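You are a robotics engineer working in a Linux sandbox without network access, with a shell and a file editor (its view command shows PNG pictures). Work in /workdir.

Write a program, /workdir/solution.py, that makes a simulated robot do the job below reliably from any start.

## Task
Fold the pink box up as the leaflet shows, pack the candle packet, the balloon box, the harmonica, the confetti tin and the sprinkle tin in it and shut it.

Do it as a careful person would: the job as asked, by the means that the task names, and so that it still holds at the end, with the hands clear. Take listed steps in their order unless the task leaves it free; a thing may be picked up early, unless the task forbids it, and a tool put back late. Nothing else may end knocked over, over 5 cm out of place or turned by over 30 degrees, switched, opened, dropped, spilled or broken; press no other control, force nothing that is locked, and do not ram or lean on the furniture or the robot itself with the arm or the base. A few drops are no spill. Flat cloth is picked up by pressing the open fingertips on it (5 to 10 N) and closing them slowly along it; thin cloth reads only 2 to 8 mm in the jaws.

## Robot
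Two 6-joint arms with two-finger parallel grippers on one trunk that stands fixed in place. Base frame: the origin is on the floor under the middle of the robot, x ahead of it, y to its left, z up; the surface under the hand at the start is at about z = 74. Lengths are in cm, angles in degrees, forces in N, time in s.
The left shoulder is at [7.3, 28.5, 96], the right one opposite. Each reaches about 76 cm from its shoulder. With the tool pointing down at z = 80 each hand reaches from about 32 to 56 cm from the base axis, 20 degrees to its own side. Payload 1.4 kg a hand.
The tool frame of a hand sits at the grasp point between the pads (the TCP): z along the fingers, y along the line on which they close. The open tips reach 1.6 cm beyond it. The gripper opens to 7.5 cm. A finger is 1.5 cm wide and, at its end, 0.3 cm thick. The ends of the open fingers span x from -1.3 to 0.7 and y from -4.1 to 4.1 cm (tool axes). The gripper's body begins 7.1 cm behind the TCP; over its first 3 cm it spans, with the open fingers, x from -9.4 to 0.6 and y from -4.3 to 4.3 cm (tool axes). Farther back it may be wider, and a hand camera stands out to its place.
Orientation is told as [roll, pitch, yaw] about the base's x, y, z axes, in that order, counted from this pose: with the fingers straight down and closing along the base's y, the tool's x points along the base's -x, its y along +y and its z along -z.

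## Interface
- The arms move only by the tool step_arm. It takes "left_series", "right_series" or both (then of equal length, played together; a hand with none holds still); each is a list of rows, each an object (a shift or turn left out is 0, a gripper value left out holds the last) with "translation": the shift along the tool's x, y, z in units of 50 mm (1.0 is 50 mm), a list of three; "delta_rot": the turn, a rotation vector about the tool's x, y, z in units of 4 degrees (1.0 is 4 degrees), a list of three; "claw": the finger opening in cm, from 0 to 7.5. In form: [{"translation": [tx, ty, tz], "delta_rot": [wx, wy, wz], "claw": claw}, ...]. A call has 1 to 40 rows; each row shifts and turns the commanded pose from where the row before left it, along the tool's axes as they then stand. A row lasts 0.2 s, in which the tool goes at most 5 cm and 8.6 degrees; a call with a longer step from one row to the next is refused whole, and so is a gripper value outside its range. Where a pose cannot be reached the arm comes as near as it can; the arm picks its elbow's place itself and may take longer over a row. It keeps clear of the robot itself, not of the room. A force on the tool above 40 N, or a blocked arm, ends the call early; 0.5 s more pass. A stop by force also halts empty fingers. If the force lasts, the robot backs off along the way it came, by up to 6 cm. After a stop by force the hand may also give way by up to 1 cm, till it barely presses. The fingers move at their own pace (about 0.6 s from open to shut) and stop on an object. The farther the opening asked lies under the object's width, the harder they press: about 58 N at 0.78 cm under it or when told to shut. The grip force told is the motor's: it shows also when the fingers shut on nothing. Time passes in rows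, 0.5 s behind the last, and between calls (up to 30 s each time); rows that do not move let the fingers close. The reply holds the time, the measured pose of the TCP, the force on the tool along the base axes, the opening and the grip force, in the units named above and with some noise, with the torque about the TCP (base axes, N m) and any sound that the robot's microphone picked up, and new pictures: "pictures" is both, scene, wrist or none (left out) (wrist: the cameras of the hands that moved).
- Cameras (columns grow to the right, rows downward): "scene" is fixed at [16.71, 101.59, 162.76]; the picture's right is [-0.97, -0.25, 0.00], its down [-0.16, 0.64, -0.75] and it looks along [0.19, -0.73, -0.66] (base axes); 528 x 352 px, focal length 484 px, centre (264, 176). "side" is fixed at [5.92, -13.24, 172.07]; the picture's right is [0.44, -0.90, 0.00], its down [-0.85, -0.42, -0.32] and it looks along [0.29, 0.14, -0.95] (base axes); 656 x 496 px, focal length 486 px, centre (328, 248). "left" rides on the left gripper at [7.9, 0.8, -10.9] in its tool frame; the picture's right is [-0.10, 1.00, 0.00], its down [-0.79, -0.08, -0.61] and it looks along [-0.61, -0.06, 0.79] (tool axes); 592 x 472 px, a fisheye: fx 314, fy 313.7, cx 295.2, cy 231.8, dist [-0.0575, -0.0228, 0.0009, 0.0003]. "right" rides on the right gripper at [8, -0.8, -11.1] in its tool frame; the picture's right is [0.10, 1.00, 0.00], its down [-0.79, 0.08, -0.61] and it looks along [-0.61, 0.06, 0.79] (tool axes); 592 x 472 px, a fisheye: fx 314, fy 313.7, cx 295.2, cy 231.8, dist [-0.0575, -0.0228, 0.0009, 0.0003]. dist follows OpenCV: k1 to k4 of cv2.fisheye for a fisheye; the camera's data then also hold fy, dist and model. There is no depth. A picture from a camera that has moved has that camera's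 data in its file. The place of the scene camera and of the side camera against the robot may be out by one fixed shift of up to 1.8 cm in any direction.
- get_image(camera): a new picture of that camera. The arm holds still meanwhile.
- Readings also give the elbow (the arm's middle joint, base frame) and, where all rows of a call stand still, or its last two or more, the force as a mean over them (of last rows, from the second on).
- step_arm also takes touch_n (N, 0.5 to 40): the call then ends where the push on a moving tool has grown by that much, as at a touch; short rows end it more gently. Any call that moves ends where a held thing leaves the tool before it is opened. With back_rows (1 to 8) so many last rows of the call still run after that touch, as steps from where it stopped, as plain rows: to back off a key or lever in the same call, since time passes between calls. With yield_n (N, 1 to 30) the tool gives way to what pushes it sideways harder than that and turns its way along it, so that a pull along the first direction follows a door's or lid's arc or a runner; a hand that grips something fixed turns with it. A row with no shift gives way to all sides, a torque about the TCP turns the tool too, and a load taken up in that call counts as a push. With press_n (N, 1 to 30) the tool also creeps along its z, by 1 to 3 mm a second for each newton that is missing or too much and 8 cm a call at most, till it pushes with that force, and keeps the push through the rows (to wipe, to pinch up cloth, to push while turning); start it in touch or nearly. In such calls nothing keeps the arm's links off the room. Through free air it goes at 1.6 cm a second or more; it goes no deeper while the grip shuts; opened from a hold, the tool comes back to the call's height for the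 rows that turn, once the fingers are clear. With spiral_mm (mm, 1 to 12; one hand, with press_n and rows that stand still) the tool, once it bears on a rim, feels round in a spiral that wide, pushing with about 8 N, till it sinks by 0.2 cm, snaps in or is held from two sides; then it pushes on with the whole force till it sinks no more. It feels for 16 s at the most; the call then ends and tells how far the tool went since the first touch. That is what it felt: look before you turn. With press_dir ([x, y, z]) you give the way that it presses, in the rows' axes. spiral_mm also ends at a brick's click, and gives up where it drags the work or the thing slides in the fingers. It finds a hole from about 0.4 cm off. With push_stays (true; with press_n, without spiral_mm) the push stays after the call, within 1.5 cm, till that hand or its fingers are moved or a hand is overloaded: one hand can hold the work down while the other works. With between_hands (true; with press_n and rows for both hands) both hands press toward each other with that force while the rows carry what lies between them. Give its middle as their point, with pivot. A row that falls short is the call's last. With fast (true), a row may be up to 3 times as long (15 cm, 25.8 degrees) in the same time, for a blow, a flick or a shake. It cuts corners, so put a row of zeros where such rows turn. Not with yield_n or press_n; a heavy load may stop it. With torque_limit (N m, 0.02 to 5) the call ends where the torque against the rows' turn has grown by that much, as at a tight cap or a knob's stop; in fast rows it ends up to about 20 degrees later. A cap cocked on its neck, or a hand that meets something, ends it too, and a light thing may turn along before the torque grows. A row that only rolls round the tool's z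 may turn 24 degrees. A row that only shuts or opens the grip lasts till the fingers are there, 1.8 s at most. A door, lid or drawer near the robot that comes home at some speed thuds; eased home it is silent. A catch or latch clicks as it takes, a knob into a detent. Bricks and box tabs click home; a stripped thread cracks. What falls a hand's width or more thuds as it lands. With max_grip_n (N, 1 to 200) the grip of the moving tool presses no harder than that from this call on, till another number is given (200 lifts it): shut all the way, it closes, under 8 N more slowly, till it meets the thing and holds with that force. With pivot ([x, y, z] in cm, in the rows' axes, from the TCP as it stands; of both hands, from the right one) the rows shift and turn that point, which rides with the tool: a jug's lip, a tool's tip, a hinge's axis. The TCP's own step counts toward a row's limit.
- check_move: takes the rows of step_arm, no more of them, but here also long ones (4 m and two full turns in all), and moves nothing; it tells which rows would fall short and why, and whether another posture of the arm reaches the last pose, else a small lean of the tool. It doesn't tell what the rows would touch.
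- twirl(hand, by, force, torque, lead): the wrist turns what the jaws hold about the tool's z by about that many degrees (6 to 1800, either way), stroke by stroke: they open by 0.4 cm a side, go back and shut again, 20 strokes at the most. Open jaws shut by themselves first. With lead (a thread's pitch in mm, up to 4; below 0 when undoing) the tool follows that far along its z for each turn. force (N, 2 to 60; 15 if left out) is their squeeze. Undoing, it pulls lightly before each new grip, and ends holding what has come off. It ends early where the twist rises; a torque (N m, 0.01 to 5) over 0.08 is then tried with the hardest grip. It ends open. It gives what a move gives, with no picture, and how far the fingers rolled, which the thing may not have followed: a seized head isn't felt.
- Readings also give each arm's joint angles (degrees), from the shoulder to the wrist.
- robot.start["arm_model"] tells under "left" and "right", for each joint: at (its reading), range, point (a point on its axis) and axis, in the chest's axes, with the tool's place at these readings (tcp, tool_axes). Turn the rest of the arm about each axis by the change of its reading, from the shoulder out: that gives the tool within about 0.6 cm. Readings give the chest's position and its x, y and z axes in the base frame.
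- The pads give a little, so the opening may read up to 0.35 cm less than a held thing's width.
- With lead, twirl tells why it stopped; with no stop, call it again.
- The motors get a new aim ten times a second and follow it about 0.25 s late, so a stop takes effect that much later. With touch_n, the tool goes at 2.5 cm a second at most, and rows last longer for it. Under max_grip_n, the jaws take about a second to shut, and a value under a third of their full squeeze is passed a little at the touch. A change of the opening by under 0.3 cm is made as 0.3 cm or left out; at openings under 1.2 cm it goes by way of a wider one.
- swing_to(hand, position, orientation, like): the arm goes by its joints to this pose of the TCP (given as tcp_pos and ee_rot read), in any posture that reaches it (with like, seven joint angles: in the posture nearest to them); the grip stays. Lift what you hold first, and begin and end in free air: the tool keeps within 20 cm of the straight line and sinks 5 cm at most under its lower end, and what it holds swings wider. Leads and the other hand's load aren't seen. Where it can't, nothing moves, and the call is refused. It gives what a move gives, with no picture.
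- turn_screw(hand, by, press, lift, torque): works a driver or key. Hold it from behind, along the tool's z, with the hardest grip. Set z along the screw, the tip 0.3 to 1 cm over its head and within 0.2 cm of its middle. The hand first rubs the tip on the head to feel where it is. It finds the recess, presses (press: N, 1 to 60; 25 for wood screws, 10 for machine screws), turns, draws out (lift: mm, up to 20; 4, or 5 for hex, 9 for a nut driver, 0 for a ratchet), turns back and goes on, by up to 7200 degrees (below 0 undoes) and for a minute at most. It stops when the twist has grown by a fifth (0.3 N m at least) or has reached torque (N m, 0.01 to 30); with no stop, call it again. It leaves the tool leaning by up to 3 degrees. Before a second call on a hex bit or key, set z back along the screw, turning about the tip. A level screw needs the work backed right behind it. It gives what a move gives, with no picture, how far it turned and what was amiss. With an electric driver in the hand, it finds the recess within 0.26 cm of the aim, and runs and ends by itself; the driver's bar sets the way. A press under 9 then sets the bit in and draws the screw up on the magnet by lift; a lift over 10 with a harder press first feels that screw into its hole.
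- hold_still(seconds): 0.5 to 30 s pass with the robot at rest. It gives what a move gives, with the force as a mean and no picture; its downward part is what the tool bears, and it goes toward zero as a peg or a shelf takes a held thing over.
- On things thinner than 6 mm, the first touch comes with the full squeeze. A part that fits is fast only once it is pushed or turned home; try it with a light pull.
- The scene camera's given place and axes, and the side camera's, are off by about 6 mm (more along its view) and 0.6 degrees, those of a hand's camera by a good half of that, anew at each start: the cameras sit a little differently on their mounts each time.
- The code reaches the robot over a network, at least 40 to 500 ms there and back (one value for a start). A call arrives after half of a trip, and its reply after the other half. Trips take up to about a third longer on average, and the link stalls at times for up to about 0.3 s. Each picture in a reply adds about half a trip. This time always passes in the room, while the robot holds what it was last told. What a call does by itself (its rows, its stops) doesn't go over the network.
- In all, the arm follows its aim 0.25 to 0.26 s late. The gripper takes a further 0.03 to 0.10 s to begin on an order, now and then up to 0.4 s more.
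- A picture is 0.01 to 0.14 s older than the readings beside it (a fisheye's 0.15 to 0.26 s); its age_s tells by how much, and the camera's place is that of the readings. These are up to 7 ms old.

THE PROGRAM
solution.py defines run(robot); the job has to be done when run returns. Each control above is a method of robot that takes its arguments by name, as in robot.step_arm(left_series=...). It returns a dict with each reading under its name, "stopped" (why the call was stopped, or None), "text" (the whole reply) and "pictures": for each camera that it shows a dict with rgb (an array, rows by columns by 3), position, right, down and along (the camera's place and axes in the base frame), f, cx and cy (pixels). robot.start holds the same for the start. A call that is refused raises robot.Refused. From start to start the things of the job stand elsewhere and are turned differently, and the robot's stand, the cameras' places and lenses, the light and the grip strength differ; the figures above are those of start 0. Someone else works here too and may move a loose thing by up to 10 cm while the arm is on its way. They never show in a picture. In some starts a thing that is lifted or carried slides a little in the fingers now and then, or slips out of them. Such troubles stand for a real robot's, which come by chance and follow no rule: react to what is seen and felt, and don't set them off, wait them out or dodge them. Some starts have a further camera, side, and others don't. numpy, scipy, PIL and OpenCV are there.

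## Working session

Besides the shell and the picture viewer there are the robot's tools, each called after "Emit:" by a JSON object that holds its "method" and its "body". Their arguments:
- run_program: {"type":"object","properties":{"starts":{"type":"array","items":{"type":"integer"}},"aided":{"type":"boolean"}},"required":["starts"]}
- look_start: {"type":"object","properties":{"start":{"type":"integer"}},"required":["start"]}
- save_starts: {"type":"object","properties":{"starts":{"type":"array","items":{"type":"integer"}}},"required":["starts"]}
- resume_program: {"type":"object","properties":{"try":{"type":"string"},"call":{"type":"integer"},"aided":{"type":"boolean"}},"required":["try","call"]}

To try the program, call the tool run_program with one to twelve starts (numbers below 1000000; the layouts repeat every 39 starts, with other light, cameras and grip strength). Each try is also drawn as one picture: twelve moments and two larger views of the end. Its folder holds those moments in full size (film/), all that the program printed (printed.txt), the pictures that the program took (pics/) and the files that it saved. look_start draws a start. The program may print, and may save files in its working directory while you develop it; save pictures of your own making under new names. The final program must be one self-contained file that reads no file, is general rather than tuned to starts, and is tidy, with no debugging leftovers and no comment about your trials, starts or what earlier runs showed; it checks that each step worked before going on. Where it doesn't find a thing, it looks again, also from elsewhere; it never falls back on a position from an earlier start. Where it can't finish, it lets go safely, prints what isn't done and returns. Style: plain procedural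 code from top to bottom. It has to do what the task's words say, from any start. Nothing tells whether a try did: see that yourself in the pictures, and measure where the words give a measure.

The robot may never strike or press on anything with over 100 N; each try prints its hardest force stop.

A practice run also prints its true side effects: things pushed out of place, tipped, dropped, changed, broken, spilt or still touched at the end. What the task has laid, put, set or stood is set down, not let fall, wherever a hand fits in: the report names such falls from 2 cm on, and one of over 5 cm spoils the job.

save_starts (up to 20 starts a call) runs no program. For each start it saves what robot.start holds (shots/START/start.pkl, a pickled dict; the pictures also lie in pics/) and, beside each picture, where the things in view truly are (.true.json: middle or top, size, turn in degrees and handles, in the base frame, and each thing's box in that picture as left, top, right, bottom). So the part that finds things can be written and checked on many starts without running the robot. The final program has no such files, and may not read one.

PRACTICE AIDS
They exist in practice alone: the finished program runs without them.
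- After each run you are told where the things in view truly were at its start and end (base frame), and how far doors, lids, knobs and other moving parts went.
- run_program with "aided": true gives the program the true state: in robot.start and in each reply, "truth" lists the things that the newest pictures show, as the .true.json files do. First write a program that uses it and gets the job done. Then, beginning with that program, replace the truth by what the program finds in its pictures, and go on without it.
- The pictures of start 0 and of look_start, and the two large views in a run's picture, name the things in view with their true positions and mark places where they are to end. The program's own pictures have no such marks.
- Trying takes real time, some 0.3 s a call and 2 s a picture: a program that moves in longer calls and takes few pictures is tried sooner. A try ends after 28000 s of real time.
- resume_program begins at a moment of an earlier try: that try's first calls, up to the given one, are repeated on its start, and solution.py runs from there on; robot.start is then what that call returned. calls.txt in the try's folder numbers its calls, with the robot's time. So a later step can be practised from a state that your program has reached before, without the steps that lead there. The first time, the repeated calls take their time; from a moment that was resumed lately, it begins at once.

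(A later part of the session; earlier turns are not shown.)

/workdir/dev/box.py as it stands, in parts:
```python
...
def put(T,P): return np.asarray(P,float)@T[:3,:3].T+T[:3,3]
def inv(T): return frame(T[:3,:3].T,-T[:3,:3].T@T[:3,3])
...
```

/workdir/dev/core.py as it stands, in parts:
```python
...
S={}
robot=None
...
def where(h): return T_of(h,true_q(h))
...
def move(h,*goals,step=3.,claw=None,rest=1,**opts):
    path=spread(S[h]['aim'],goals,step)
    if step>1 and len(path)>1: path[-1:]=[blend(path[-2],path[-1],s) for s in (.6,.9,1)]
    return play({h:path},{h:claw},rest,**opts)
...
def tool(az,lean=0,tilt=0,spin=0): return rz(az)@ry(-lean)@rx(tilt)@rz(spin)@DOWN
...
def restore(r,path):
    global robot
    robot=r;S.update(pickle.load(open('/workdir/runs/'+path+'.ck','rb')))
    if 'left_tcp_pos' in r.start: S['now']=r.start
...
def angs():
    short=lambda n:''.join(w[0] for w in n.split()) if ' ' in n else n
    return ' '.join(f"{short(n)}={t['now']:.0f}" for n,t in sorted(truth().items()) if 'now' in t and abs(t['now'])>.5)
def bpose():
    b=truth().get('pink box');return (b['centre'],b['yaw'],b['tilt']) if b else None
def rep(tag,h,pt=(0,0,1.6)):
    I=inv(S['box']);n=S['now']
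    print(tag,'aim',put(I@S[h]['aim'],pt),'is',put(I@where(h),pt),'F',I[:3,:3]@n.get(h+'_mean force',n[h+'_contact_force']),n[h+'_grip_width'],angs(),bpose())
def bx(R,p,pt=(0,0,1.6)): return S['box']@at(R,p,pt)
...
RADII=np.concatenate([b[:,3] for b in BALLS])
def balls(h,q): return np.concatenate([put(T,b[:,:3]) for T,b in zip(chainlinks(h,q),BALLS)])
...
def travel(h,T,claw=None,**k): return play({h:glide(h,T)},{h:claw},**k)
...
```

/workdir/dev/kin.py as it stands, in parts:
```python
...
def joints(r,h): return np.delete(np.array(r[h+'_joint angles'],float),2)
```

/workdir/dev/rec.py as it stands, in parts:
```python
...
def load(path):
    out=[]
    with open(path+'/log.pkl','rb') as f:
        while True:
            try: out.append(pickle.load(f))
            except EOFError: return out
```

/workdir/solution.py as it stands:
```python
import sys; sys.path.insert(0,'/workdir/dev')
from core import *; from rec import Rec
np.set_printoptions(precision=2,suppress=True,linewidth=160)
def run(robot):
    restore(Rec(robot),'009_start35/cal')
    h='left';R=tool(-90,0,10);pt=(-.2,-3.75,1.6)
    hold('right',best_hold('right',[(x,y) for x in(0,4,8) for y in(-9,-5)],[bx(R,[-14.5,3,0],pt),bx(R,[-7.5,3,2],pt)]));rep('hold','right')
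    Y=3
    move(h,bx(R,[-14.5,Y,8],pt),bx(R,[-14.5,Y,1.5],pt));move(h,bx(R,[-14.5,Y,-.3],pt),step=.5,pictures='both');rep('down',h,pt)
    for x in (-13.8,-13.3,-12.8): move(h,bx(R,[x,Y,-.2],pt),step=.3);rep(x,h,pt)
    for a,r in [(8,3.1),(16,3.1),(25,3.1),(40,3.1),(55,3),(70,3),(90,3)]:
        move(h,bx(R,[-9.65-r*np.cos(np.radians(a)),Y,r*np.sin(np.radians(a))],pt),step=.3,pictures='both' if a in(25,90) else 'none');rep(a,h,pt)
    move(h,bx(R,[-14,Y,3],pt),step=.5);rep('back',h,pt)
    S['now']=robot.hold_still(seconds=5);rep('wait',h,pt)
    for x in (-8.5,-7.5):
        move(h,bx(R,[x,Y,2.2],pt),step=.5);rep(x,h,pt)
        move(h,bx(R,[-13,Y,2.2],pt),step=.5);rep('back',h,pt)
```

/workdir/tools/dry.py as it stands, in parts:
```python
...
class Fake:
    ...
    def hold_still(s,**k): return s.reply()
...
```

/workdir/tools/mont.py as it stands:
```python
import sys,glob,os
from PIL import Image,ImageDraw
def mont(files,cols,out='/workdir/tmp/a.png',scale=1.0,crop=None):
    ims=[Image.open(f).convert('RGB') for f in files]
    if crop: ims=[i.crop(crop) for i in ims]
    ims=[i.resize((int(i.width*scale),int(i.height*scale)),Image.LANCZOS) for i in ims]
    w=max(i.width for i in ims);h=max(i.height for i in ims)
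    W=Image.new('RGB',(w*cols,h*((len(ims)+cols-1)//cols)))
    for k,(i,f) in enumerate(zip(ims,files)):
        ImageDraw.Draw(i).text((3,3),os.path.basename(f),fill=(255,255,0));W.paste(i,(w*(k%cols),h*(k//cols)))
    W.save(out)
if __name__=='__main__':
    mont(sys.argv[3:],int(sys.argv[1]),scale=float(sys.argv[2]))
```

```bash
cd /workdir; cat runs/014_start35/printed.txt | tail -12; cat > /tmp/a.py <<'E'
import sys;sys.path.insert(0,'/workdir/dev')
from core import *;from rec import load
L=load('/workdir/runs/014_start35')
for n,a,r in L[1:]:
    ql,qr=joints(r,'left'),joints(r,'right')
    A,B=balls('left',ql),balls('right',qr)
    D=np.linalg.norm(A[:,None]-B[None],axis=2)-RADII[:,None]-RADII[None]
    print(n,r['left_tcp_pos'],r['right_tcp_pos'],round(D.min(),1),np.unravel_index(D.argmin(),D.shape))
print(L[-1][2]['text'][:1500])
E
python /tmp/a.py; ls runs/014_start35 runs/014_start35/film
```

```text
  File "<frozen runpy>", line 88, in _run_code
  File "solution.py", line 9, in run
    move(h,bx(R,[-14.5,Y,8],pt),bx(R,[-14.5,Y,1.5],pt));move(h,bx(R,[-14.5,Y,-.3],pt),step=.5,pictures='both');rep('down',h,pt)
    ~~~~^^^^^^^^^^^^^^^^^^^^^^^^^^^^^^^^^^^^^^^^^^^^^^^
  File "/workdir/dev/core.py", line 61, in move
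    return play({h:path},{h:claw},rest,**opts)
  File "/workdir/dev/core.py", line 56, in play
    if S['now']['stopped'] or short: raise RuntimeError(f"STOP {S['now']['stopped']} {short}")
                                     ^^^^^^^^^^^^^^^^^^^^^^^^^^^^^^^^^^^^^^^^^^^^^^^^^^^^^^^^^
RuntimeError: STOP None ['row 15 (row 15: the arm would meet the other arm; short by 1.0 cm and 2.0 degrees)']
step_arm [30.26, 37.88, 96.06] [46.68, -2.88, 85.3] 33.5 (np.int64(12), np.int64(13))
step_arm [30.27, 37.88, 96.06] [46.73, -2.82, 77.78] 36.1 (np.int64(12), np.int64(13))
step_arm [30.27, 37.88, 96.06] [46.63, -2.89, 75.96] 36.4 (np.int64(12), np.int64(6))
step_arm [28.91, 7.89, 85.21] [46.63, -2.89, 75.96] 5.3 (np.int64(7), np.int64(2))
time_s: 85.7
left_tcp_pos: [28.91, 7.89, 85.21]
left_ee_rot: [9.5, -1.2, -65.5]
left_contact_force: [0.3, 1.7, -0.8]
left_moment: [-0.05, 0.02, 0.05]
left_grip_width: 7.49
left_grasp_force: 0.1
left_joint angles: [50.6, 22.0, 0.0, 108.7, 45.8, 98.9, -15.0]
left_elbow: [13.5, 20.82, 120.47]
left hand out of reach, approached as far as the arm can: row 15 (row 15: the arm would meet the other arm; short by 1.0 cm and 2.0 degrees)
right_tcp_pos: [46.63, -2.89, 75.96]
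right_ee_rot: [15.7, -2.7, 35.8]
right_contact_force: [-1.0, -0.1, 7.1]
right_moment: [-0.01, -0.02, 0.04]
right_grip_width: 0.0
right_grasp_force: 36.5
right_joint angles: [29.0, 76.4, 0.0, 33.4, 69.5, 74.1, -7.1]
right_elbow: [30.2, -16.6, 102.21]
left joints allow a turn about the tool's z of: [0.0, -140.0]
chest position: [-0.02, 0.0, 95.99]
chest axes: [[1.0, 0.0, 0.0001], [0.0, 1.0, 0.0], [-0.0001, 0.0, 1.0]]
runs/014_start35:
calls.txt
film
film.png
log.pkl
printed.txt
solution.py

runs/014_start35/film:
00_70s.png
01_70s.png
02_78s.png
03_78s.png
04_78s.png
05_78s.png
06_86s.png
07_86s.png
08_86s.png
09_86s.png
10_86s.png
11_86s.png
```

View /workdir/runs/014_start35/film.png

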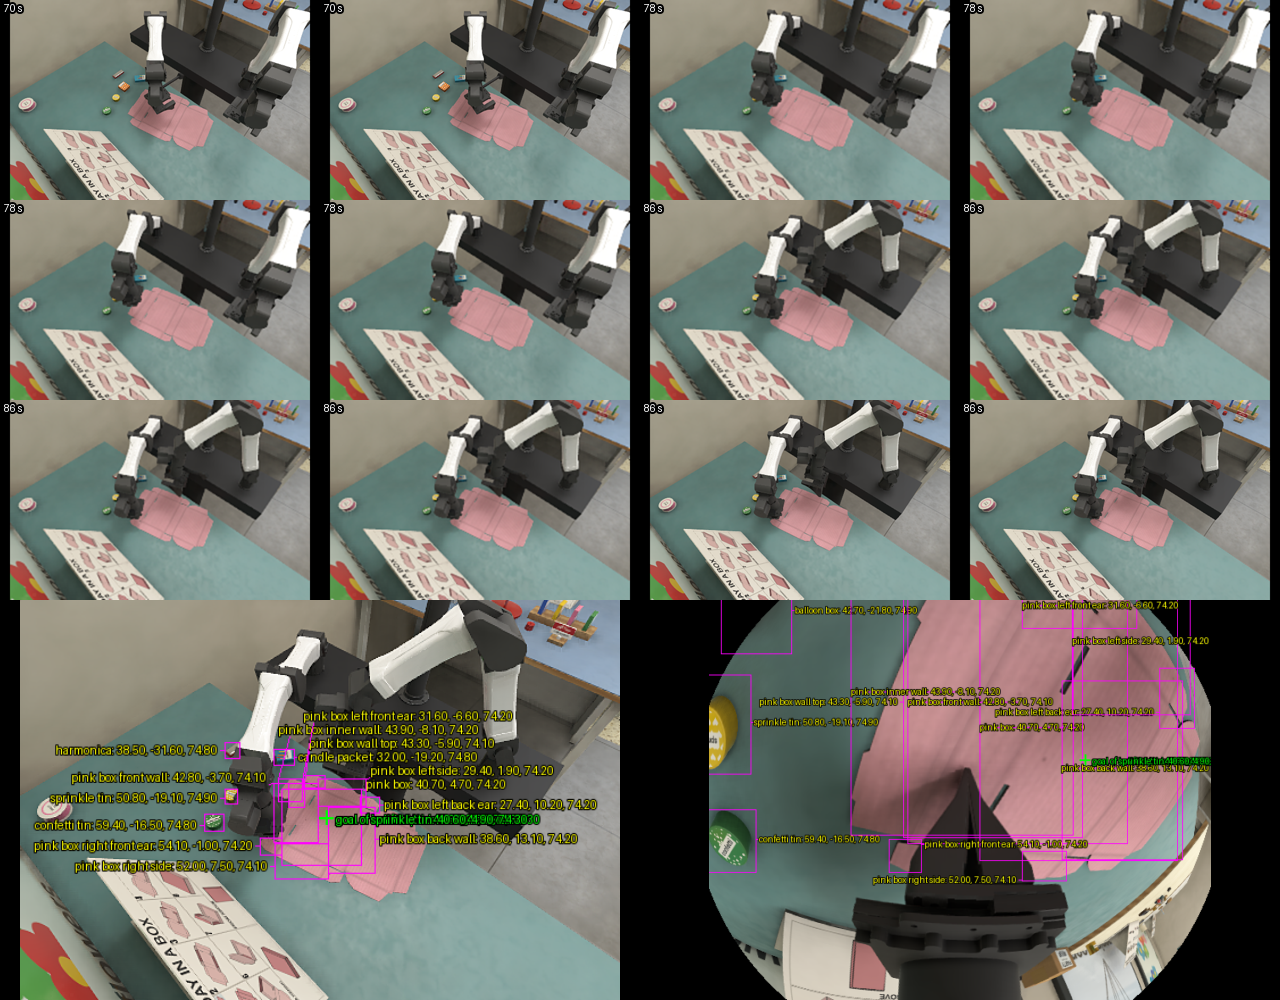

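```bash
cd /workdir; cat tools/coll.py tools/coll2.py tools/coll3.py; cat runs/012_start35/solution.py
```

```text
import sys;sys.path.insert(0,'/workdir/dev')
from core import *
import re
np.set_printoptions(precision=2,suppress=True,linewidth=160)
def links(h,q):
    g=SG[h];A=rz(g*q[0]);o=np.array([6.,-30.*g,96.])
    p2=o+A@[2,0,0];B=A@ry(q[1]);p3=p2+B@[0,0,26.4];C=B@ry(q[2]-90);p4=p3+C@[24.5,0,6.]
    D=C@ry(q[3]);p5=p4+D@[7.4,0,0];E=D@rz(-g*(q[4]-90));F=E@rx(g*q[5])
    return [frame(B,p2),frame(C,p3),frame(D,p4),frame(F@T0,p5+F@[16.63,0,-4.4])]
def seg(a,b,n): return [np.array(a)+(np.array(b)-a)*i/(n-1) for i in range(n)]
SP=[(0,p,4) for p in seg((0,0,0),(0,0,26.4),7)]+[(1,p,3.5) for p in seg((4,0,5),(24.5,0,6),8)]+[(2,(7.4,0,5),3.5),(2,(3.5,0,3),3),(2,(7.4,0,0),3.5),(3,(-4.4,0,-13),3.5),(3,(-4.4,0,-10),3.5)]+\
 [(3,(x,y,-8.5),2.2) for x in(-7.5,-4.4,-1.3) for y in(-3,3)]+[(3,(8,0,-11.5),2.5),(3,(4,0,-12),1.5),(3,(-2,0,-4.5),2.5),(3,(-.7,0,-1.5),1.3),(3,(0,0,.8),.8)]
def sph(h,q):
    L=links(h,q);return np.array([put(L[k],p) for k,p,r in SP])
RAD=np.array([r for k,p,r in SP])
def dist(ql,qr):
    d=np.linalg.norm(sph('left',ql)[:,None]-sph('right',qr)[None],axis=2)-RAD[:,None]-RAD[None];i=np.unravel_index(d.argmin(),d.shape);return d.min(),i
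if __name__=='__main__':
  D=pickle.load(open('/workdir/runs/011_start35/coll.pkl','rb'))
  park={h:q_of(h,frame(tool(0),[32,-33*SG[h],90])) for h in HANDS}
  A=[];Bd=[];N=[]
  for p,cl,t in D:
    m=re.findall(r'(\w+) hand would fall short: row [\d, ]+\(row (\d+): ([^;]+);',t)
    if len(m)==1 and 'other' in m[0][2]:
        i=int(m[0][1])-1;h=m[0][0];q={k:q_of(k,p[k][i]) for k in HANDS}
        a=dist(q['left'],q['right'])[0];b=dist(q['left'],park['right'])[0] if h=='left' else dist(park['left'],q['right'])[0]
        A.append((a,b,i))
    if len(m)==0: N.append(min(dist(q_of('left',p['left'][i]),q_of('right',p['right'][i]))[0] for i in range(20,39,3)))
    if len(m)==1 and 'body' in m[0][2] and m[0][1]!='1':
        i=int(m[0][1])-1;h=m[0][0];print(h,q_of(h,p[h][i]),p[h][i][:3,3])
  A=np.array(A);print(np.percentile(A,[5,25,50,75,95],axis=0),np.percentile(N,[5,25,50,75,95]))
from coll import *
D=pickle.load(open('/workdir/runs/011_start35/coll.pkl','rb'))
K=np.array([k for k,p,r in SP]);K[(K==2)&(np.arange(len(K))==17)]=3;K[18:20]=4;K[20:26]=5;K[26:28]=6;K[28:]=7
names=['up','fore','D','E','motor','body','cam','fing']
def pd(ql,qr):
    d=np.linalg.norm(sph('left',ql)[:,None]-sph('right',qr)[None],axis=2)-RAD[:,None]-RAD[None]
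    M=np.array([[d[K==a][:,K==b].min() for b in range(8)] for a in range(8)]);return np.minimum(M,M.T)
H=[];N=[];body=[];free=[]
for p,cl,t in D:
    m=re.findall(r'(\w+) hand would fall short: row [\d, ]+\(row (\d+): ([^;]+);',t)
    if len(m)==1 and 'other' in m[0][2]:
        i=int(m[0][1])-1;H.append(pd(*[q_of(k,p[k][i]) for k in HANDS]))
    if len(m)==0:
        N.append(np.min([pd(*[q_of(k,p[k][i]) for k in HANDS]) for i in range(20,39,3)],0))
        for h in HANDS: free+=[sph(h,q_of(h,p[h][i])) for i in (0,20,38)]
    if len(m)==1 and 'body' in m[0][2] and m[0][1]!='1':
        i=int(m[0][1])-1;h=m[0][0];body.append(sph(h,q_of(h,p[h][i])))
H=np.array(H);N=np.array(N);print(names);print(np.percentile(N,0.3,axis=0))
thr=np.percentile(N,0.3,axis=0);e=(H-thr).reshape(len(H),-1)
e[:,thr.ravel()<-3]=99
print(np.percentile(e.min(1),[5,25,50,75,95]))
import collections;print(collections.Counter((names[i//8],names[i%8]) for i in e.argmin(1)))
for b in body:
    s=b[7:];k=np.argmin(s[:,0]-RAD[7:]+100*(s[:,2]>100));print(names[K[7+k]],s[k],end=';')
f=np.array(free)[:,15:].reshape(-1,3)
for z in range(76,106,3):
    m=(abs(f[:,2]-z)<1.5)&(abs(f[:,1])<35);print(z,np.sort(f[m,0])[:3])
from coll import *
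import collections
D=pickle.load(open('/workdir/runs/012_start35/coll.pkl','rb'))
K=np.array([k for k,p,r in SP]);K[17]=3;K[18:20]=4;K[20:26]=5;K[26:28]=6;K[28:]=7
names=['up','fore','D','E','motor','body','cam','fing']
H=[];N=[];data=[]
for p,qr,t in D:
    m=re.findall(r'(\w+) hand would fall short: row ([\d, ]+)\(row (\d+): ([^;]+); short by ([\d.]+)',t)
    if m and 'other' in m[0][3] and m[0][2]!='1':
        i=int(m[0][2])-1;T=blend(p[i],p[i-1],min(1,float(m[0][4])/.7));q=q_of('left',T);d,ij=dist(q,qr);H.append((d,names[K[ij[0]]],names[K[ij[1]]],len(m[0][1].split())));data.append((q,qr))
    if not m: N.append(min(dist(q_of('left',T),qr)[0] for T in p[15::2]))
print(len(H),len(N),np.percentile([h[0] for h in H],[5,25,50,75,95]),np.percentile(N,[5,25,50,75,95]),np.percentile([h[3] for h in H],[5,50,95]))
g=collections.defaultdict(list)
for d,a,b,_ in H: g[tuple(sorted((a,b)))].append(d)
for k,v in g.items(): print(k,len(v),np.percentile(v,[10,50,90]))
pickle.dump(data,open('/workdir/tmp/colldata.pkl','wb'))
import sys; sys.path.insert(0,'/workdir/dev')
from core import *; from rec import Rec
import core,re,time
np.set_printoptions(precision=2,suppress=True,linewidth=160)
def run(robot):
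    begin(robot)
    for h in HANDS: sync(h)
    for h in HANDS: move(h,frame(tool(0),[34,-33*SG[h],90]))
    for h in HANDS: sync(h)
    rng=np.random.default_rng(2);out=[];t0=time.time();h='left'
    for k in range(16):
        while True:
            c=np.array([rng.uniform(34,48),rng.uniform(-8,3),84]);T=frame(tool(bearing('right',c),rng.uniform(-5,40),rng.uniform(-30,30),rng.uniform(-100,100)),c)
            if min(margin(q_of('right',X)) for X in spread(S['right']['aim'],[T],3))>8 and put(T,[8,0,-11])[0]>25: break
        move('right',T,claw=0,rest=2);sync('right');qr=read_q('right');n=0
        while n<50:
            p=c+rng.uniform(-1,1,3)*[8,3,3];R=tool(bearing(h,p),rng.uniform(-10,50),rng.uniform(-40,40),rng.uniform(-110,110))
            d=np.array([rng.uniform(-.5,.5),1,0]);d/=np.linalg.norm(d)
            path=[frame(R,p+d*s) for s in np.arange(25,-2,-.7)]
            if min(margin(q_of(h,T)) for T in path+spread(S[h]['cmd'],[path[0]],4,10))<5: continue
            rows=[row(a,b) for a,b in zip([S[h]['cmd']]+path,path)];rows[0]['claw']=0
            r=robot.check_move(left_series=rows);out.append((path,qr,r['text']));n+=1
    pickle.dump(out,open('coll.pkl','wb'));print(len(out))
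```

```bash
cd /workdir
cat > solution.py <<'E'
import sys; sys.path.insert(0,'/workdir/dev')
from core import *; from rec import Rec
import core
np.set_printoptions(precision=2,suppress=True,linewidth=160)
def run(robot):
    restore(Rec(robot),'009_start35/cal')
    h='left';Y=0;X=-6.7
    def P(tilt,w,z,X=X): return bx(tool(-90,0,tilt),[X,Y,z],(-.2,w/2,1.6))
    travel(h,P(3,7.5,5));move(h,P(3,7.5,1.2));move(h,P(3,7.5,-1.2),step=.5,pictures='both');pt=lambda:(-.2,S['now'][h+'_grip_width']/2,1.6);rep('down',h,pt())
    for w in(7.1,6.7,6.3):
        move(h,P(3,w,-1.2),claw=w,rest=2);rep(w,h,pt())
    for th in(8,16,25,35,45,55):
        e=np.array([-9.65-3.9*np.cos(np.radians(th)),3.9*np.sin(np.radians(th))])-[X-.4,.27];w=np.linalg.norm(e)-.5;phi=np.degrees(np.arctan2(e[1],-e[0]))
        move(h,P(-phi,w,-1.2),claw=w,rest=2,pictures='wrist' if th in(25,55) else 'none');rep((th,round(w,2),round(phi)),h,pt())
    for w2 in (w+1,7.5):
        move(h,P(-phi,w2,-1.2),claw=w2,rest=4);rep('open',h,pt())
    S['now']=robot.hold_still(seconds=5);rep('wait',h,pt())
    move(h,P(-phi,7.5,5),pictures='both');rep('up',h,pt())
E
python tools/dry.py | cut -c1-150
```

```text
down aim [-6.7 -0.  -1.2] is [-6.87  0.37 -1.79] F [-1.45 -0.06 -0.1 ] 7.5  ([40.7, 4.7, 74.1], 14.0, 0)
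7.1 aim [-6.7  0.  -1.2] is [-6.44  0.2  -1.47] F [-1.45 -0.06 -0.1 ] 7.1  ([40.7, 4.7, 74.1], 14.0, 0)
6.7 aim [-6.7  0.  -1.2] is [-6.47  0.24 -1.47] F [-1.45 -0.06 -0.1 ] 6.7  ([40.7, 4.7, 74.1], 14.0, 0)
6.3 aim [-6.7  0.  -1.2] is [-6.48  0.24 -1.47] F [-1.45 -0.06 -0.1 ] 6.3  ([40.7, 4.7, 74.1], 14.0, 0)
(8, np.float64(5.92), 2) aim [-6.7  0.  -1.2] is [-6.72  0.14 -1.54] F [-1.45 -0.06 -0.1 ] 5.917844913726721  ([40.7, 4.7, 74.1], 14.0, 0)
(16, np.float64(5.85), 7) aim [-6.7  0.  -1.2] is [-6.73  0.14 -1.53] F [-1.45 -0.06 -0.1 ] 5.850149829796346  ([40.7, 4.7, 74.1], 14.0, 0)
(25, np.float64(5.74), 13) aim [-6.7  0.  -1.2] is [-6.73  0.13 -1.52] F [-1.45 -0.06 -0.1 ] 5.7387360759157815  ([40.7, 4.7, 74.1], 14.0, 0)
(35, np.float64(5.57), 19) aim [-6.7  0.  -1.2] is [-6.74  0.13 -1.5 ] F [-1.45 -0.06 -0.1 ] 5.572098664049584  ([40.7, 4.7, 74.1], 14.0, 0)
(45, np.float64(5.36), 25) aim [-6.7  0.  -1.2] is [-6.75  0.13 -1.49] F [-1.45 -0.06 -0.1 ] 5.361790425852971  ([40.7, 4.7, 74.1], 14.0, 0)
(55, np.float64(5.11), 31) aim [-6.7  0.  -1.2] is [-6.76  0.13 -1.48] F [-1.45 -0.06 -0.1 ] 5.1096970607823105  ([40.7, 4.7, 74.1], 14.0, 0)
open aim [-6.7  0.  -1.2] is [-6.87 -0.31 -0.87] F [-1.45 -0.06 -0.1 ] 6.1096970607823105  ([40.7, 4.7, 74.1], 14.0, 0)
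open aim [-6.7  0.  -1.2] is [-6.88 -0.3  -0.87] F [-1.45 -0.06 -0.1 ] 7.5  ([40.7, 4.7, 74.1], 14.0, 0)
wait aim [-6.7  0.  -1.2] is [-6.88 -0.3  -0.87] F [-1.45 -0.06 -0.1 ] 7.5  ([40.7, 4.7, 74.1], 14.0, 0)
up aim [-6.7  0.   5. ] is [-6.82 -0.39  5.72] F [-1.45 -0.06 -0.1 ] 7.5  ([40.7, 4.7, 74.1], 14.0, 0)
```

Emit:
{"method": "resume_program", "body": {"try": "009_start35", "call": 29, "aided": true}}

```text
start 35: the program ran to its end; ended at 107 s after 16 calls; force stops 0; side effects: none; picture: runs/015_start35/film.png
truly, at the start (base frame, cm): pink box middle [40.7, 4.7, 74.1], turned 14.0 degrees; candle packet middle [32.0, -19.2, 74.8], turned -130.0 degrees; pink box inside top [40.6, 4.9, 74.3], turned 14.0 degrees; balloon box middle [42.7, -21.8, 74.9], turned 4.0 degrees; harmonica middle [38.5, -31.6, 74.8], turned -1.0 degrees; confetti tin middle [59.4, -16.5, 74.8], turned 159.0 degrees; sprinkle tin middle [50.8, -19.1, 74.9], turned -72.0 degrees; pink box left side middle [29.4, 1.9, 74.1], turned to 0.0 degrees (shut 90.0, open 0.0); pink box left back ear middle [27.4, 10.2, 74.1], turned to 0.0 degrees (shut 90.0, open 0.0); pink box left front ear middle [31.6, -6.6, 74.1], turned to 0.0 degrees (shut 90.0, open 0.0); pink box back wall middle [38.6, 13.1, 74.1], turned to -0.0 degrees (shut 90.0, open 0.0); pink box front wall middle [42.8, -3.7, 74.1], turned to -0.0 degrees (shut 90.0, open 0.0); pink box left lid wing middle [26.2, 18.6, 74.1], turned to 0.0 degrees (shut 90.0, open 0.0); pink box wall top middle [43.3, -5.9, 74.1], turned to -0.0 degrees (shut 90.0, open 0.0); pink box inner wall middle [43.9, -8.1, 74.1], turned to 0.0 degrees (shut 90.0, open 0.0); pink box lid middle [36.6, 20.9,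 74.1], turned to -0.0 degrees (shut 90.0, open 0.0)
truly, at the end (base frame, cm): pink box middle [40.6, 4.7, 74.2], turned 14.0 degrees; candle packet middle [32.0, -19.2, 74.8], turned -130.0 degrees; pink box inside top [40.6, 4.8, 74.3], turned 14.0 degrees; balloon box middle [42.7, -21.8, 74.9], turned 4.0 degrees; harmonica middle [38.5, -31.6, 74.8], turned -1.0 degrees; confetti tin middle [59.4, -16.5, 74.8], turned 159.0 degrees; sprinkle tin middle [50.8, -19.1, 74.9], turned -72.0 degrees; pink box left side middle [29.4, 1.8, 74.2], turned to 0.0 degrees (shut 90.0, open 0.0); pink box left back ear middle [27.3, 10.1, 74.2], turned to 0.0 degrees (shut 90.0, open 0.0); pink box left front ear middle [31.5, -6.6, 74.2], turned to 0.0 degrees (shut 90.0, open 0.0); pink box front wall middle [42.7, -3.7, 74.2], turned to 0.0 degrees (shut 90.0, open 0.0); pink box back wall middle [38.5, 13.0, 74.1], turned to -0.0 degrees (shut 90.0, open 0.0); pink box wall top middle [43.3, -5.9, 74.2], turned to -0.0 degrees (shut 90.0, open 0.0); pink box inner wall middle [43.8, -8.1, 74.2], turned to -0.0 degrees (shut 90.0, open 0.0); pink box left lid wing middle [26.2, 18.5, 74.2], turned to 0.0 degrees (shut 90.0, open 0.0); pink box lid middle [36.6, 20.9, 74.1], turned to 0.0 degrees (shut 90.0, open 0.0)
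truly, parts that move: pink box left side turns from 90 (shut) to 0 (open) degrees: 0 at the start, 0 to 8 on the way, 0 at the end; pink box left back ear turns from 90 (shut) to 0 (open) degrees: 0 at the start, 0 to 0 on the way, 0 at the end; pink box left front ear turns from 90 (shut) to 0 (open) degrees: 0 at the start, 0 to 0 on the way, 0 at the end; pink box back wall turns from 90 (shut) to 0 (open) degrees: -0 at the start, -0 to -0 on the way, -0 at the end; pink box front wall turns from 90 (shut) to 0 (open) degrees: -0 at the start, -0 to -0 on the way, 0 at the end; pink box left lid wing turns from 90 (shut) to 0 (open) degrees: 0 at the start, 0 to 0 on the way, 0 at the end; pink box wall top turns from 90 (shut) to 0 (open) degrees: -0 at the start, -0 to -0 on the way, -0 at the end; pink box inner wall turns from 90 (shut) to 0 (open) degrees: 0 at the start, 0 to 0 on the way, -0 at the end
down aim [-6.7 -0.  -1.2] is [-6.79  0.11  0.37] F [-0.17  2.3  11.4 ] 7.49  ([40.7, 4.7, 74.1], 14.0, 0)
7.1 aim [-6.7  0.  -1.2] is [-7.13  0.06  0.28] F [-1.73  0.94  7.29] 7.1  ([40.7, 4.7, 74.1], 14.0, 0)
6.7 aim [-6.69  0.   -1.2 ] is [-7.33  0.07  0.25] F [-3.44  2.17  8.82] 6.72  ([40.6, 4.7, 74.1], 14.0, 0)
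6.3 aim [-6.67  0.   -1.2 ] is [-7.36  0.09  0.27] F [-4.15  1.4   8.89] 6.37  ([40.6, 4.7, 74.1], 14.0, 0)
(8, np.float64(5.92), 2) aim [-6.65  0.   -1.2 ] is [-7.44  0.04  0.25] F [-3.58  1.7   7.66] 6.02 ls=8 ([40.7, 4.7, 74.1], 14.0, 0)
(16, np.float64(5.85), 7) aim [-6.67  0.   -1.2 ] is [-7.46  0.05  0.28] F [-3.41  2.23  7.7 ] 5.92  ([40.7, 4.7, 74.1], 14.0, 0)
(25, np.float64(5.74), 13) aim [-6.77  0.   -1.18] is [-7.53  0.04  0.31] F [-2.71  1.55  7.16] 5.6  ([40.6, 4.7, 74.1], 14.0, 0)
(35, np.float64(5.57), 19) aim [-6.69  0.   -1.2 ] is [-7.51  0.05  0.34] F [-2.36  1.29  6.57] 5.6  ([40.6, 4.7, 74.1], 14.0, 0)
(45, np.float64(5.36), 25) aim [-6.75  0.   -1.18] is [-7.6   0.05  0.41] F [-1.96  0.71  5.25] 5.25  ([40.6, 4.6, 74.1], 14.0, 0)
(55, np.float64(5.11), 31) aim [-6.64  0.   -1.24] is [-7.62  0.11  0.49] F [-2.66  1.33  5.72] 5.25  ([40.6, 4.6, 74.1], 14.0, 0)
open aim [-6.69  0.   -1.21] is [-7.59  0.07  0.42] F [ 1.9  -2.17  5.51] 6.14  ([40.6, 4.6, 74.1], 14.0, 0)
open aim [-6.72  0.   -1.19] is [-7.61  0.06  0.44] F [ 1.54 -2.01  5.3 ] 7.46  ([40.6, 4.6, 74.1], 14.0, 0)
wait aim [-6.72  0.   -1.19] is [-7.62  0.07  0.44] F [ 1.36 -1.51  5.02] 7.46  ([40.6, 4.6, 74.1], 14.0, 0)
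up aim [-6.7  0.   5. ] is [-7.1  -0.08  4.82] F [ 0.06 -0.63  0.  ] 7.49  ([40.6, 4.7, 74.2], 14.0, 0)
```

```bash
cd /workdir; ls runs/015_start35/pics; python tools/mont.py 2 1 runs/015_start35/pics/*left.png
```

```text
044_left.json
044_left.png
044_scene.json
044_scene.png
051_left.json
051_left.png
055_left.json
055_left.png
061_left.json
061_left.png
061_scene.json
061_scene.png
```

View /workdir/tmp/a.png

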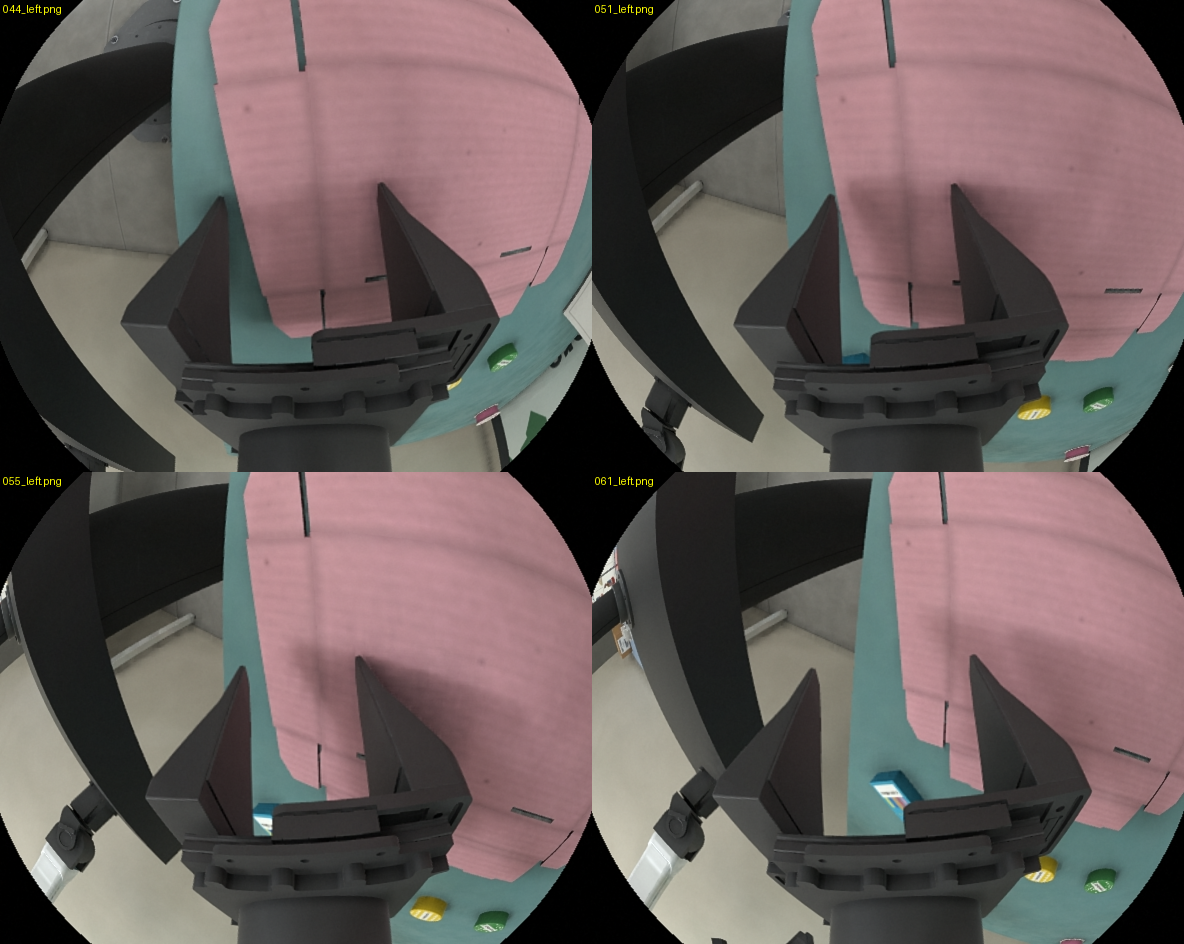

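```bash
cd /workdir; cat > solution.py <<'E'
import sys; sys.path.insert(0,'/workdir/dev')
from core import *; from rec import Rec
import core
np.set_printoptions(precision=2,suppress=True,linewidth=160,legacy='1.25')
def run(robot):
    restore(Rec(robot),'009_start35/cal')
    h='left';Y=0;X=-6.7
    def P(tilt,w,z,X=X): return bx(tool(-90,0,tilt),[X,Y,z],(-.2,w/2,1.6))
    pt=lambda:(-.2,S['now'][h+'_grip_width']/2,1.6)
    def r(tag): rep(tag,h,pt());print('    outer',put(inv(S['box'])@where(h),np.array(pt())*[1,-1,1]),S['now'][h+'_grasp_force'])
    travel(h,P(3,7.5,5));move(h,P(3,7.5,1.2));move(h,P(3,7.5,-1.5),step=.5,pictures='both');r('down')
    for w in(6.5,5.7):
        move(h,P(3,w,-1.5,-7.3),claw=w,rest=2);r(w)
    for phi,w in[(3,5.35),(10,5.),(18,4.65),(26,4.3),(30,3.95),(30,3.6),(25,3.2),(15,2.5)]:
        move(h,P(-phi,w,-1.5,-7.8),claw=w,rest=2,pictures='wrist' if phi in(18,15) else 'none');r((phi,w))
    for w2 in (w+1,7.5):
        move(h,P(-phi,w2,-1.2,-7.8),claw=w2,rest=4);r('open')
    S['now']=robot.hold_still(seconds=5);r('wait')
    move(h,P(-phi,7.5,5),pictures='both');r('up')
E
python tools/dry.py | grep -v aim | grep -v outer
```

```text
(no output)
```

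Emit:
{"method": "resume_program", "body": {"try": "009_start35", "call": 29, "aided": true}}

```text
start 35: the program ran to its end; ended at 109 s after 17 calls; force stops 0; side effects: none; picture: runs/016_start35/film.png
truly, at the start (base frame, cm): pink box middle [40.7, 4.7, 74.1], turned 14.0 degrees; candle packet middle [32.0, -19.2, 74.8], turned -130.0 degrees; pink box inside top [40.6, 4.9, 74.3], turned 14.0 degrees; balloon box middle [42.7, -21.8, 74.9], turned 4.0 degrees; harmonica middle [38.5, -31.6, 74.8], turned -1.0 degrees; confetti tin middle [59.4, -16.5, 74.8], turned 159.0 degrees; sprinkle tin middle [50.8, -19.1, 74.9], turned -72.0 degrees; pink box left side middle [29.4, 1.9, 74.1], turned to 0.0 degrees (shut 90.0, open 0.0); pink box left back ear middle [27.4, 10.2, 74.1], turned to 0.0 degrees (shut 90.0, open 0.0); pink box left front ear middle [31.6, -6.6, 74.1], turned to 0.0 degrees (shut 90.0, open 0.0); pink box back wall middle [38.6, 13.1, 74.1], turned to -0.0 degrees (shut 90.0, open 0.0); pink box front wall middle [42.8, -3.7, 74.1], turned to -0.0 degrees (shut 90.0, open 0.0); pink box left lid wing middle [26.2, 18.6, 74.1], turned to 0.0 degrees (shut 90.0, open 0.0); pink box wall top middle [43.3, -5.9, 74.1], turned to -0.0 degrees (shut 90.0, open 0.0); pink box inner wall middle [43.9, -8.1, 74.1], turned to 0.0 degrees (shut 90.0, open 0.0); pink box lid middle [36.6, 20.9, 74.1], turned to -0.0 degrees (shut 90.0, open 0.0)
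truly, at the end (base frame, cm): pink box middle [40.8, 4.7, 74.2], turned 14.0 degrees; candle packet middle [32.0, -19.2, 74.8], turned -130.0 degrees; pink box inside top [40.8, 4.9, 74.3], turned 14.0 degrees; balloon box middle [42.7, -21.8, 74.9], turned 4.0 degrees; harmonica middle [38.5, -31.6, 74.8], turned -1.0 degrees; confetti tin middle [59.4, -16.5, 74.8], turned 159.0 degrees; sprinkle tin middle [50.8, -19.1, 74.9], turned -72.0 degrees; pink box left side middle [29.6, 1.8, 74.2], turned to 0.1 degrees (shut 90.0, open 0.0); pink box left back ear middle [27.5, 10.1, 74.2], turned to 0.0 degrees (shut 90.0, open 0.0); pink box left front ear middle [31.7, -6.6, 74.2], turned to 0.0 degrees (shut 90.0, open 0.0); pink box back wall middle [38.7, 13.1, 74.2], turned to -0.0 degrees (shut 90.0, open 0.0); pink box front wall middle [42.9, -3.7, 74.2], turned to 0.0 degrees (shut 90.0, open 0.0); pink box wall top middle [43.5, -5.9, 74.2], turned to 0.0 degrees (shut 90.0, open 0.0); pink box inner wall middle [44.1, -8.1, 74.2], turned to 0.0 degrees (shut 90.0, open 0.0); pink box left lid wing middle [26.3, 18.5, 74.2], turned to 0.0 degrees (shut 90.0, open 0.0); pink box lid middle [36.7, 20.9, 74.1], turned to 0.0 degrees (shut 90.0, open 0.0)
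truly, parts that move: pink box left side turns from 90 (shut) to 0 (open) degrees: 0 at the start, 0 to 7.3 on the way, 0.1 at the end; pink box left back ear turns from 90 (shut) to 0 (open) degrees: 0 at the start, 0 to 0 on the way, 0 at the end; pink box left front ear turns from 90 (shut) to 0 (open) degrees: 0 at the start, 0 to 0 on the way, 0 at the end; pink box back wall turns from 90 (shut) to 0 (open) degrees: -0 at the start, -0 to -0 on the way, -0 at the end; pink box front wall turns from 90 (shut) to 0 (open) degrees: -0 at the start, -0 to -0 on the way, 0 at the end; pink box left lid wing turns from 90 (shut) to 0 (open) degrees: 0 at the start, 0 to 0 on the way, 0 at the end; pink box wall top turns from 90 (shut) to 0 (open) degrees: -0 at the start, -0 to -0 on the way, 0 at the end; pink box inner wall turns from 90 (shut) to 0 (open) degrees: 0 at the start, 0 to 0 on the way, 0 at the end
down aim [-6.7 -0.  -1.5] is [-6.8   0.1   0.36] F [ 0.12  2.23 13.  ] 7.49  ([40.7, 4.7, 74.1], 14.0, 0)
    outer [-14.28   0.14  -0.03] 0.0
6.5 aim [-7.3  0.  -1.5] is [-7.67  0.09  0.27] F [-0.18  0.25  9.4 ] 6.5  ([40.7, 4.7, 74.1], 14.0, 0)
    outer [-14.17   0.14  -0.02] 0.0
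5.7 aim [-7.32  0.   -1.5 ] is [-8.03  0.08  0.24] F [-4.28  1.5   9.89] 5.66  ([40.5, 4.6, 74.1], 14.0, 0)
    outer [-13.69   0.14   0.01] 0.0
(3, 5.35) aim [-7.76  0.   -1.5 ] is [-8.15  0.06  0.23] F [-3.5   1.5   9.86] 5.44 ls=7 ([40.6, 4.6, 74.1], 14.0, 0)
    outer [-13.59   0.1    0.5 ] 3.0
(10, 5.0) aim [-7.8 -0.  -1.5] is [-8.39  0.01  0.27] F [-2.64  1.06  9.17] 4.99  ([40.8, 4.7, 74.1], 14.0, 0)
    outer [-13.29  -0.     1.19] 0.1
(18, 4.65) aim [-7.79  0.   -1.5 ] is [-8.41  0.01  0.33] F [-1.88  0.95  7.69] 4.67  ([40.8, 4.7, 74.1], 14.0, 0)
    outer [-12.82  -0.04   1.86] 0.1
(26, 4.3) aim [-7.84  0.   -1.48] is [-8.53  0.01  0.39] F [-1.71  1.27  7.31] 4.22  ([40.7, 4.6, 74.1], 14.0, 0)
    outer [-12.27  -0.06   2.34] 0.0
(30, 3.95) aim [-7.82  0.   -1.49] is [-8.59  0.04  0.45] F [-1.84  1.39  6.73] 3.9  ([40.7, 4.6, 74.1], 14.0, 0)
    outer [-11.89  -0.05   2.52] 0.0
(30, 3.6) aim [-7.82  0.   -1.49] is [-8.67  0.03  0.46] F [-2.13  1.03  6.45] 3.55  ([40.7, 4.6, 74.1], 14.0, 0)
    outer [-11.68  -0.04   2.34] 0.0
(25, 3.2) aim [-7.83 -0.   -1.49] is [-8.64 -0.07  0.35] F [ 0.91 -1.66  7.35] 3.14  ([40.7, 4.6, 74.1], 14.0, 0)
    outer [-11.43  -0.14   1.79] 0.0
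(15, 2.5) aim [-7.8  0.  -1.5] is [-8.64 -0.02  0.27] F [ 0.23 -1.99  8.18] 2.5  ([40.6, 4.6, 74.1], 14.0, 0)
    outer [-11.03  -0.06   1.  ] 0.0
open aim [-7.82  0.   -1.19] is [-8.63 -0.05  0.32] F [ 0.5  -1.78  6.51] 3.46  ([40.7, 4.6, 74.1], 14.0, 0)
    outer [-11.94  -0.1    1.33] 0.1
open aim [-7.82  0.   -1.19] is [-8.45 -0.03  0.3 ] F [ 0.35 -1.53  7.08] 7.46  ([40.8, 4.7, 74.1], 14.0, 0)
    outer [-15.6   -0.11   2.41] 0.0
wait aim [-7.82  0.   -1.19] is [-8.44 -0.02  0.3 ] F [ 0.31 -1.25  6.78] 7.46  ([40.8, 4.7, 74.1], 14.0, 0)
    outer [-15.6   -0.1    2.41] 0.1
up aim [-6.72  0.    5.01] is [-6.67  0.18  4.73] F [ 0.04  0.61 -0.5 ] 7.46  ([40.8, 4.7, 74.2], 14.0, 0)
    outer [-13.87   0.17   6.68] 0.0
```

```bash
cd /workdir; cat > solution.py <<'E'
import sys; sys.path.insert(0,'/workdir/dev')
from core import *; from rec import Rec
import core
np.set_printoptions(precision=2,suppress=True,linewidth=160,legacy='1.25')
def run(robot):
    restore(Rec(robot),'009_start35/cal')
    h='left';Y=0;X=-6.7
    def P(tilt,w,z,X=X): return bx(tool(-90,0,tilt),[X,Y,z],(-.2,w/2,1.6))
    pt=lambda:(-.2,S['now'][h+'_grip_width']/2,1.6)
    def r(tag):
        I=inv(S['box']);n=S['now'];W=I@where(h)
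        print(tag,'in',put(W,pt())[::2],'out',put(W,np.array(pt())*[1,-1,1])[::2],'F',(I[:3,:3]@n[h+'_contact_force']).round(0),n[h+'_grip_width'],n[h+'_grasp_force'],angs(),bpose()[0][:2])
    D=-4.
    travel(h,P(3,7.5,5));move(h,P(3,7.5,1.2));move(h,P(3,7.5,D),step=.5,pictures='both');r('down')
    for w in(6.5,6.):
        move(h,P(3,w,D,-6.5),claw=w,rest=2);r(w)
    for phi,w in[(-1,5.65),(1,5.3),(3,5.3),(5,5.3),(7,4.95),(10,4.95),(14,4.6),(18,4.6),(26,4.3),(30,3.95),(30,3.6),(25,3.2),(15,2.5)]:
        move(h,P(-phi,w,D,-6.8),claw=w,rest=1);r((phi,w))
    for w2 in (w+1,7.5):
        move(h,P(-phi,w2,-1.2,-7.8),claw=w2,rest=4);r('open')
    move(h,P(-phi,7.5,5),pictures='both');r('up')
E
python tools/dry.py | grep '!!'
```

```text
(no output)
```

Emit:
{"method": "resume_program", "body": {"try": "009_start35", "call": 29, "aided": true}}

```text
start 35: the program ran to its end; ended at 106 s after 21 calls; force stops 0; side effects: none; picture: runs/017_start35/film.png
truly, at the start (base frame, cm): pink box middle [40.7, 4.7, 74.1], turned 14.0 degrees; candle packet middle [32.0, -19.2, 74.8], turned -130.0 degrees; pink box inside top [40.6, 4.9, 74.3], turned 14.0 degrees; balloon box middle [42.7, -21.8, 74.9], turned 4.0 degrees; harmonica middle [38.5, -31.6, 74.8], turned -1.0 degrees; confetti tin middle [59.4, -16.5, 74.8], turned 159.0 degrees; sprinkle tin middle [50.8, -19.1, 74.9], turned -72.0 degrees; pink box left side middle [29.4, 1.9, 74.1], turned to 0.0 degrees (shut 90.0, open 0.0); pink box left back ear middle [27.4, 10.2, 74.1], turned to 0.0 degrees (shut 90.0, open 0.0); pink box left front ear middle [31.6, -6.6, 74.1], turned to 0.0 degrees (shut 90.0, open 0.0); pink box back wall middle [38.6, 13.1, 74.1], turned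 to -0.0 degrees (shut 90.0, open 0.0); pink box front wall middle [42.8, -3.7, 74.1], turned to -0.0 degrees (shut 90.0, open 0.0); pink box left lid wing middle [26.2, 18.6, 74.1], turned to 0.0 degrees (shut 90.0, open 0.0); pink box wall top middle [43.3, -5.9, 74.1], turned to -0.0 degrees (shut 90.0, open 0.0); pink box inner wall middle [43.9, -8.1, 74.1], turned to 0.0 degrees (shut 90.0, open 0.0); pink box lid middle [36.6, 20.9, 74.1], turned to -0.0 degrees (shut 90.0, open 0.0)
truly, at the end (base frame, cm): pink box middle [40.7, 4.6, 74.2], turned 14.0 degrees; candle packet middle [32.0, -19.2, 74.8], turned -130.0 degrees; pink box inside top [40.6, 4.8, 74.3], turned 14.0 degrees; balloon box middle [42.7, -21.8, 74.9], turned 4.0 degrees; harmonica middle [38.5, -31.6, 74.8], turned -1.0 degrees; confetti tin middle [59.4, -16.5, 74.8], turned 159.0 degrees; sprinkle tin middle [50.8, -19.1, 74.9], turned -72.0 degrees; pink box left side middle [29.4, 1.8, 74.2], turned to 2.3 degrees (shut 90.0, open 0.0); pink box left back ear middle [27.4, 10.1, 74.2], turned to 0.1 degrees (shut 90.0, open 0.0); pink box left front ear middle [31.6, -6.7, 74.2], turned to 0.0 degrees (shut 90.0, open 0.0); pink box back wall middle [38.6, 13.0, 74.2], turned to -0.0 degrees (shut 90.0, open 0.0); pink box front wall middle [42.8, -3.7, 74.2], turned to 0.0 degrees (shut 90.0, open 0.0); pink box wall top middle [43.4, -6.0, 74.2], turned to -0.0 degrees (shut 90.0, open 0.0); pink box inner wall middle [43.9, -8.1, 74.2], turned to -0.0 degrees (shut 90.0, open 0.0); pink box left lid wing middle [26.2, 18.5, 74.2], turned to 0.0 degrees (shut 90.0, open 0.0); pink box lid middle [36.6, 20.9, 74.2], turned to 0.0 degrees (shut 90.0, open 0.0)
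truly, parts that move: pink box left side turns from 90 (shut) to 0 (open) degrees: 0 at the start, 0 to 16.2 on the way, 2.3 at the end; pink box left back ear turns from 90 (shut) to 0 (open) degrees: 0 at the start, 0 to 0.1 on the way, 0.1 at the end; pink box left front ear turns from 90 (shut) to 0 (open) degrees: 0 at the start, 0 to 0 on the way, 0 at the end; pink box back wall turns from 90 (shut) to 0 (open) degrees: -0 at the start, -0 to -0 on the way, -0 at the end; pink box front wall turns from 90 (shut) to 0 (open) degrees: -0 at the start, -0 to -0 on the way, 0 at the end; pink box left lid wing turns from 90 (shut) to 0 (open) degrees: 0 at the start, 0 to 0 on the way, 0 at the end; pink box wall top turns from 90 (shut) to 0 (open) degrees: -0 at the start, -0 to -0 on the way, -0 at the end; pink box inner wall turns from 90 (shut) to 0 (open) degrees: 0 at the start, 0 to 0 on the way, -0 at the end
down in [-6.77  0.18] out [-14.25  -0.16] F [ 0.  3. 26.] 7.49 0.0  [40.7, 4.7]
6.5 in [-7.62  0.09] out [-14.08  -0.13] F [-7.  2. 23.] 6.46 0.0  [40.3, 4.6]
6.0 in [-7.68  0.1 ] out [-13.85  -0.11] F [-7.  2. 22.] 6.18 12.7  [40.3, 4.5]
(-1, 5.65) in [-7.83  0.08] out [-13.88   0.01] F [-7.  2. 23.] 6.05 20.6 ls=2 [40.3, 4.5]
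(1, 5.3) in [-8.23  0.1 ] out [-13.45   0.27] F [-6.  1. 22.] 5.22 10.1 ls=6 [40.6, 4.6]
(3, 5.3) in [-8.23  0.1 ] out [-13.44   0.47] F [-7.  1. 22.] 5.22 9.3 ls=9 [40.6, 4.6]
(5, 5.3) in [-8.23  0.09] out [-13.38   0.7 ] F [-6.  2. 21.] 5.18 8.5 ls=13 [40.7, 4.6]
(7, 4.95) in [-8.19  0.14] out [-13.31   0.97] F [-6.  1. 20.] 5.18 6.9 ls=16 [40.7, 4.6]
(10, 4.95) in [-8.21  0.15] out [-13.04   1.25] F [-4.  1. 21.] 4.96 0.0 ls=2 [40.7, 4.6]
(14, 4.6) in [-8.27  0.19] out [-12.58   1.5 ] F [-3.  1. 17.] 4.51 0.0 ls=2 [40.6, 4.6]
(18, 4.6) in [-8.25  0.22] out [-12.46   1.85] F [-3.  1. 17.] 4.51 0.1 ls=2 [40.6, 4.6]
(26, 4.3) in [-8.28  0.26] out [-11.86   2.33] F [-1.  1. 15.] 4.13 0.0 ls=2 [40.6, 4.6]
(30, 3.95) in [-8.28  0.3 ] out [-11.68   2.64] F [-0.  0. 14.] 4.13 0.1 ls=2 [40.6, 4.6]
(30, 3.6) in [-8.33  0.29] out [-11.26   2.29] F [-1.  1. 14.] 3.55 0.1 ls=2 [40.6, 4.6]
(25, 3.2) in [-8.39  0.26] out [-11.14   1.82] F [ 2. -2. 15.] 3.17 0.1 ls=2 [40.6, 4.6]
(15, 2.5) in [-8.35  0.17] out [-10.62   0.94] F [-1. -0. 16.] 2.4 0.0 ls=2 [40.6, 4.6]
open in [-8.47  0.31] out [-11.81   1.32] F [ 1. -1.  6.] 3.49 0.0 ls=2 [40.6, 4.6]
open in [-8.35  0.31] out [-15.54   2.41] F [ 1. -1.  6.] 7.49 0.2 ls=2 [40.7, 4.6]
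up in [-6.73  4.77] out [-13.96   6.72] F [-0.  0.  0.] 7.49 0.0 ls=2 [40.7, 4.6]
```

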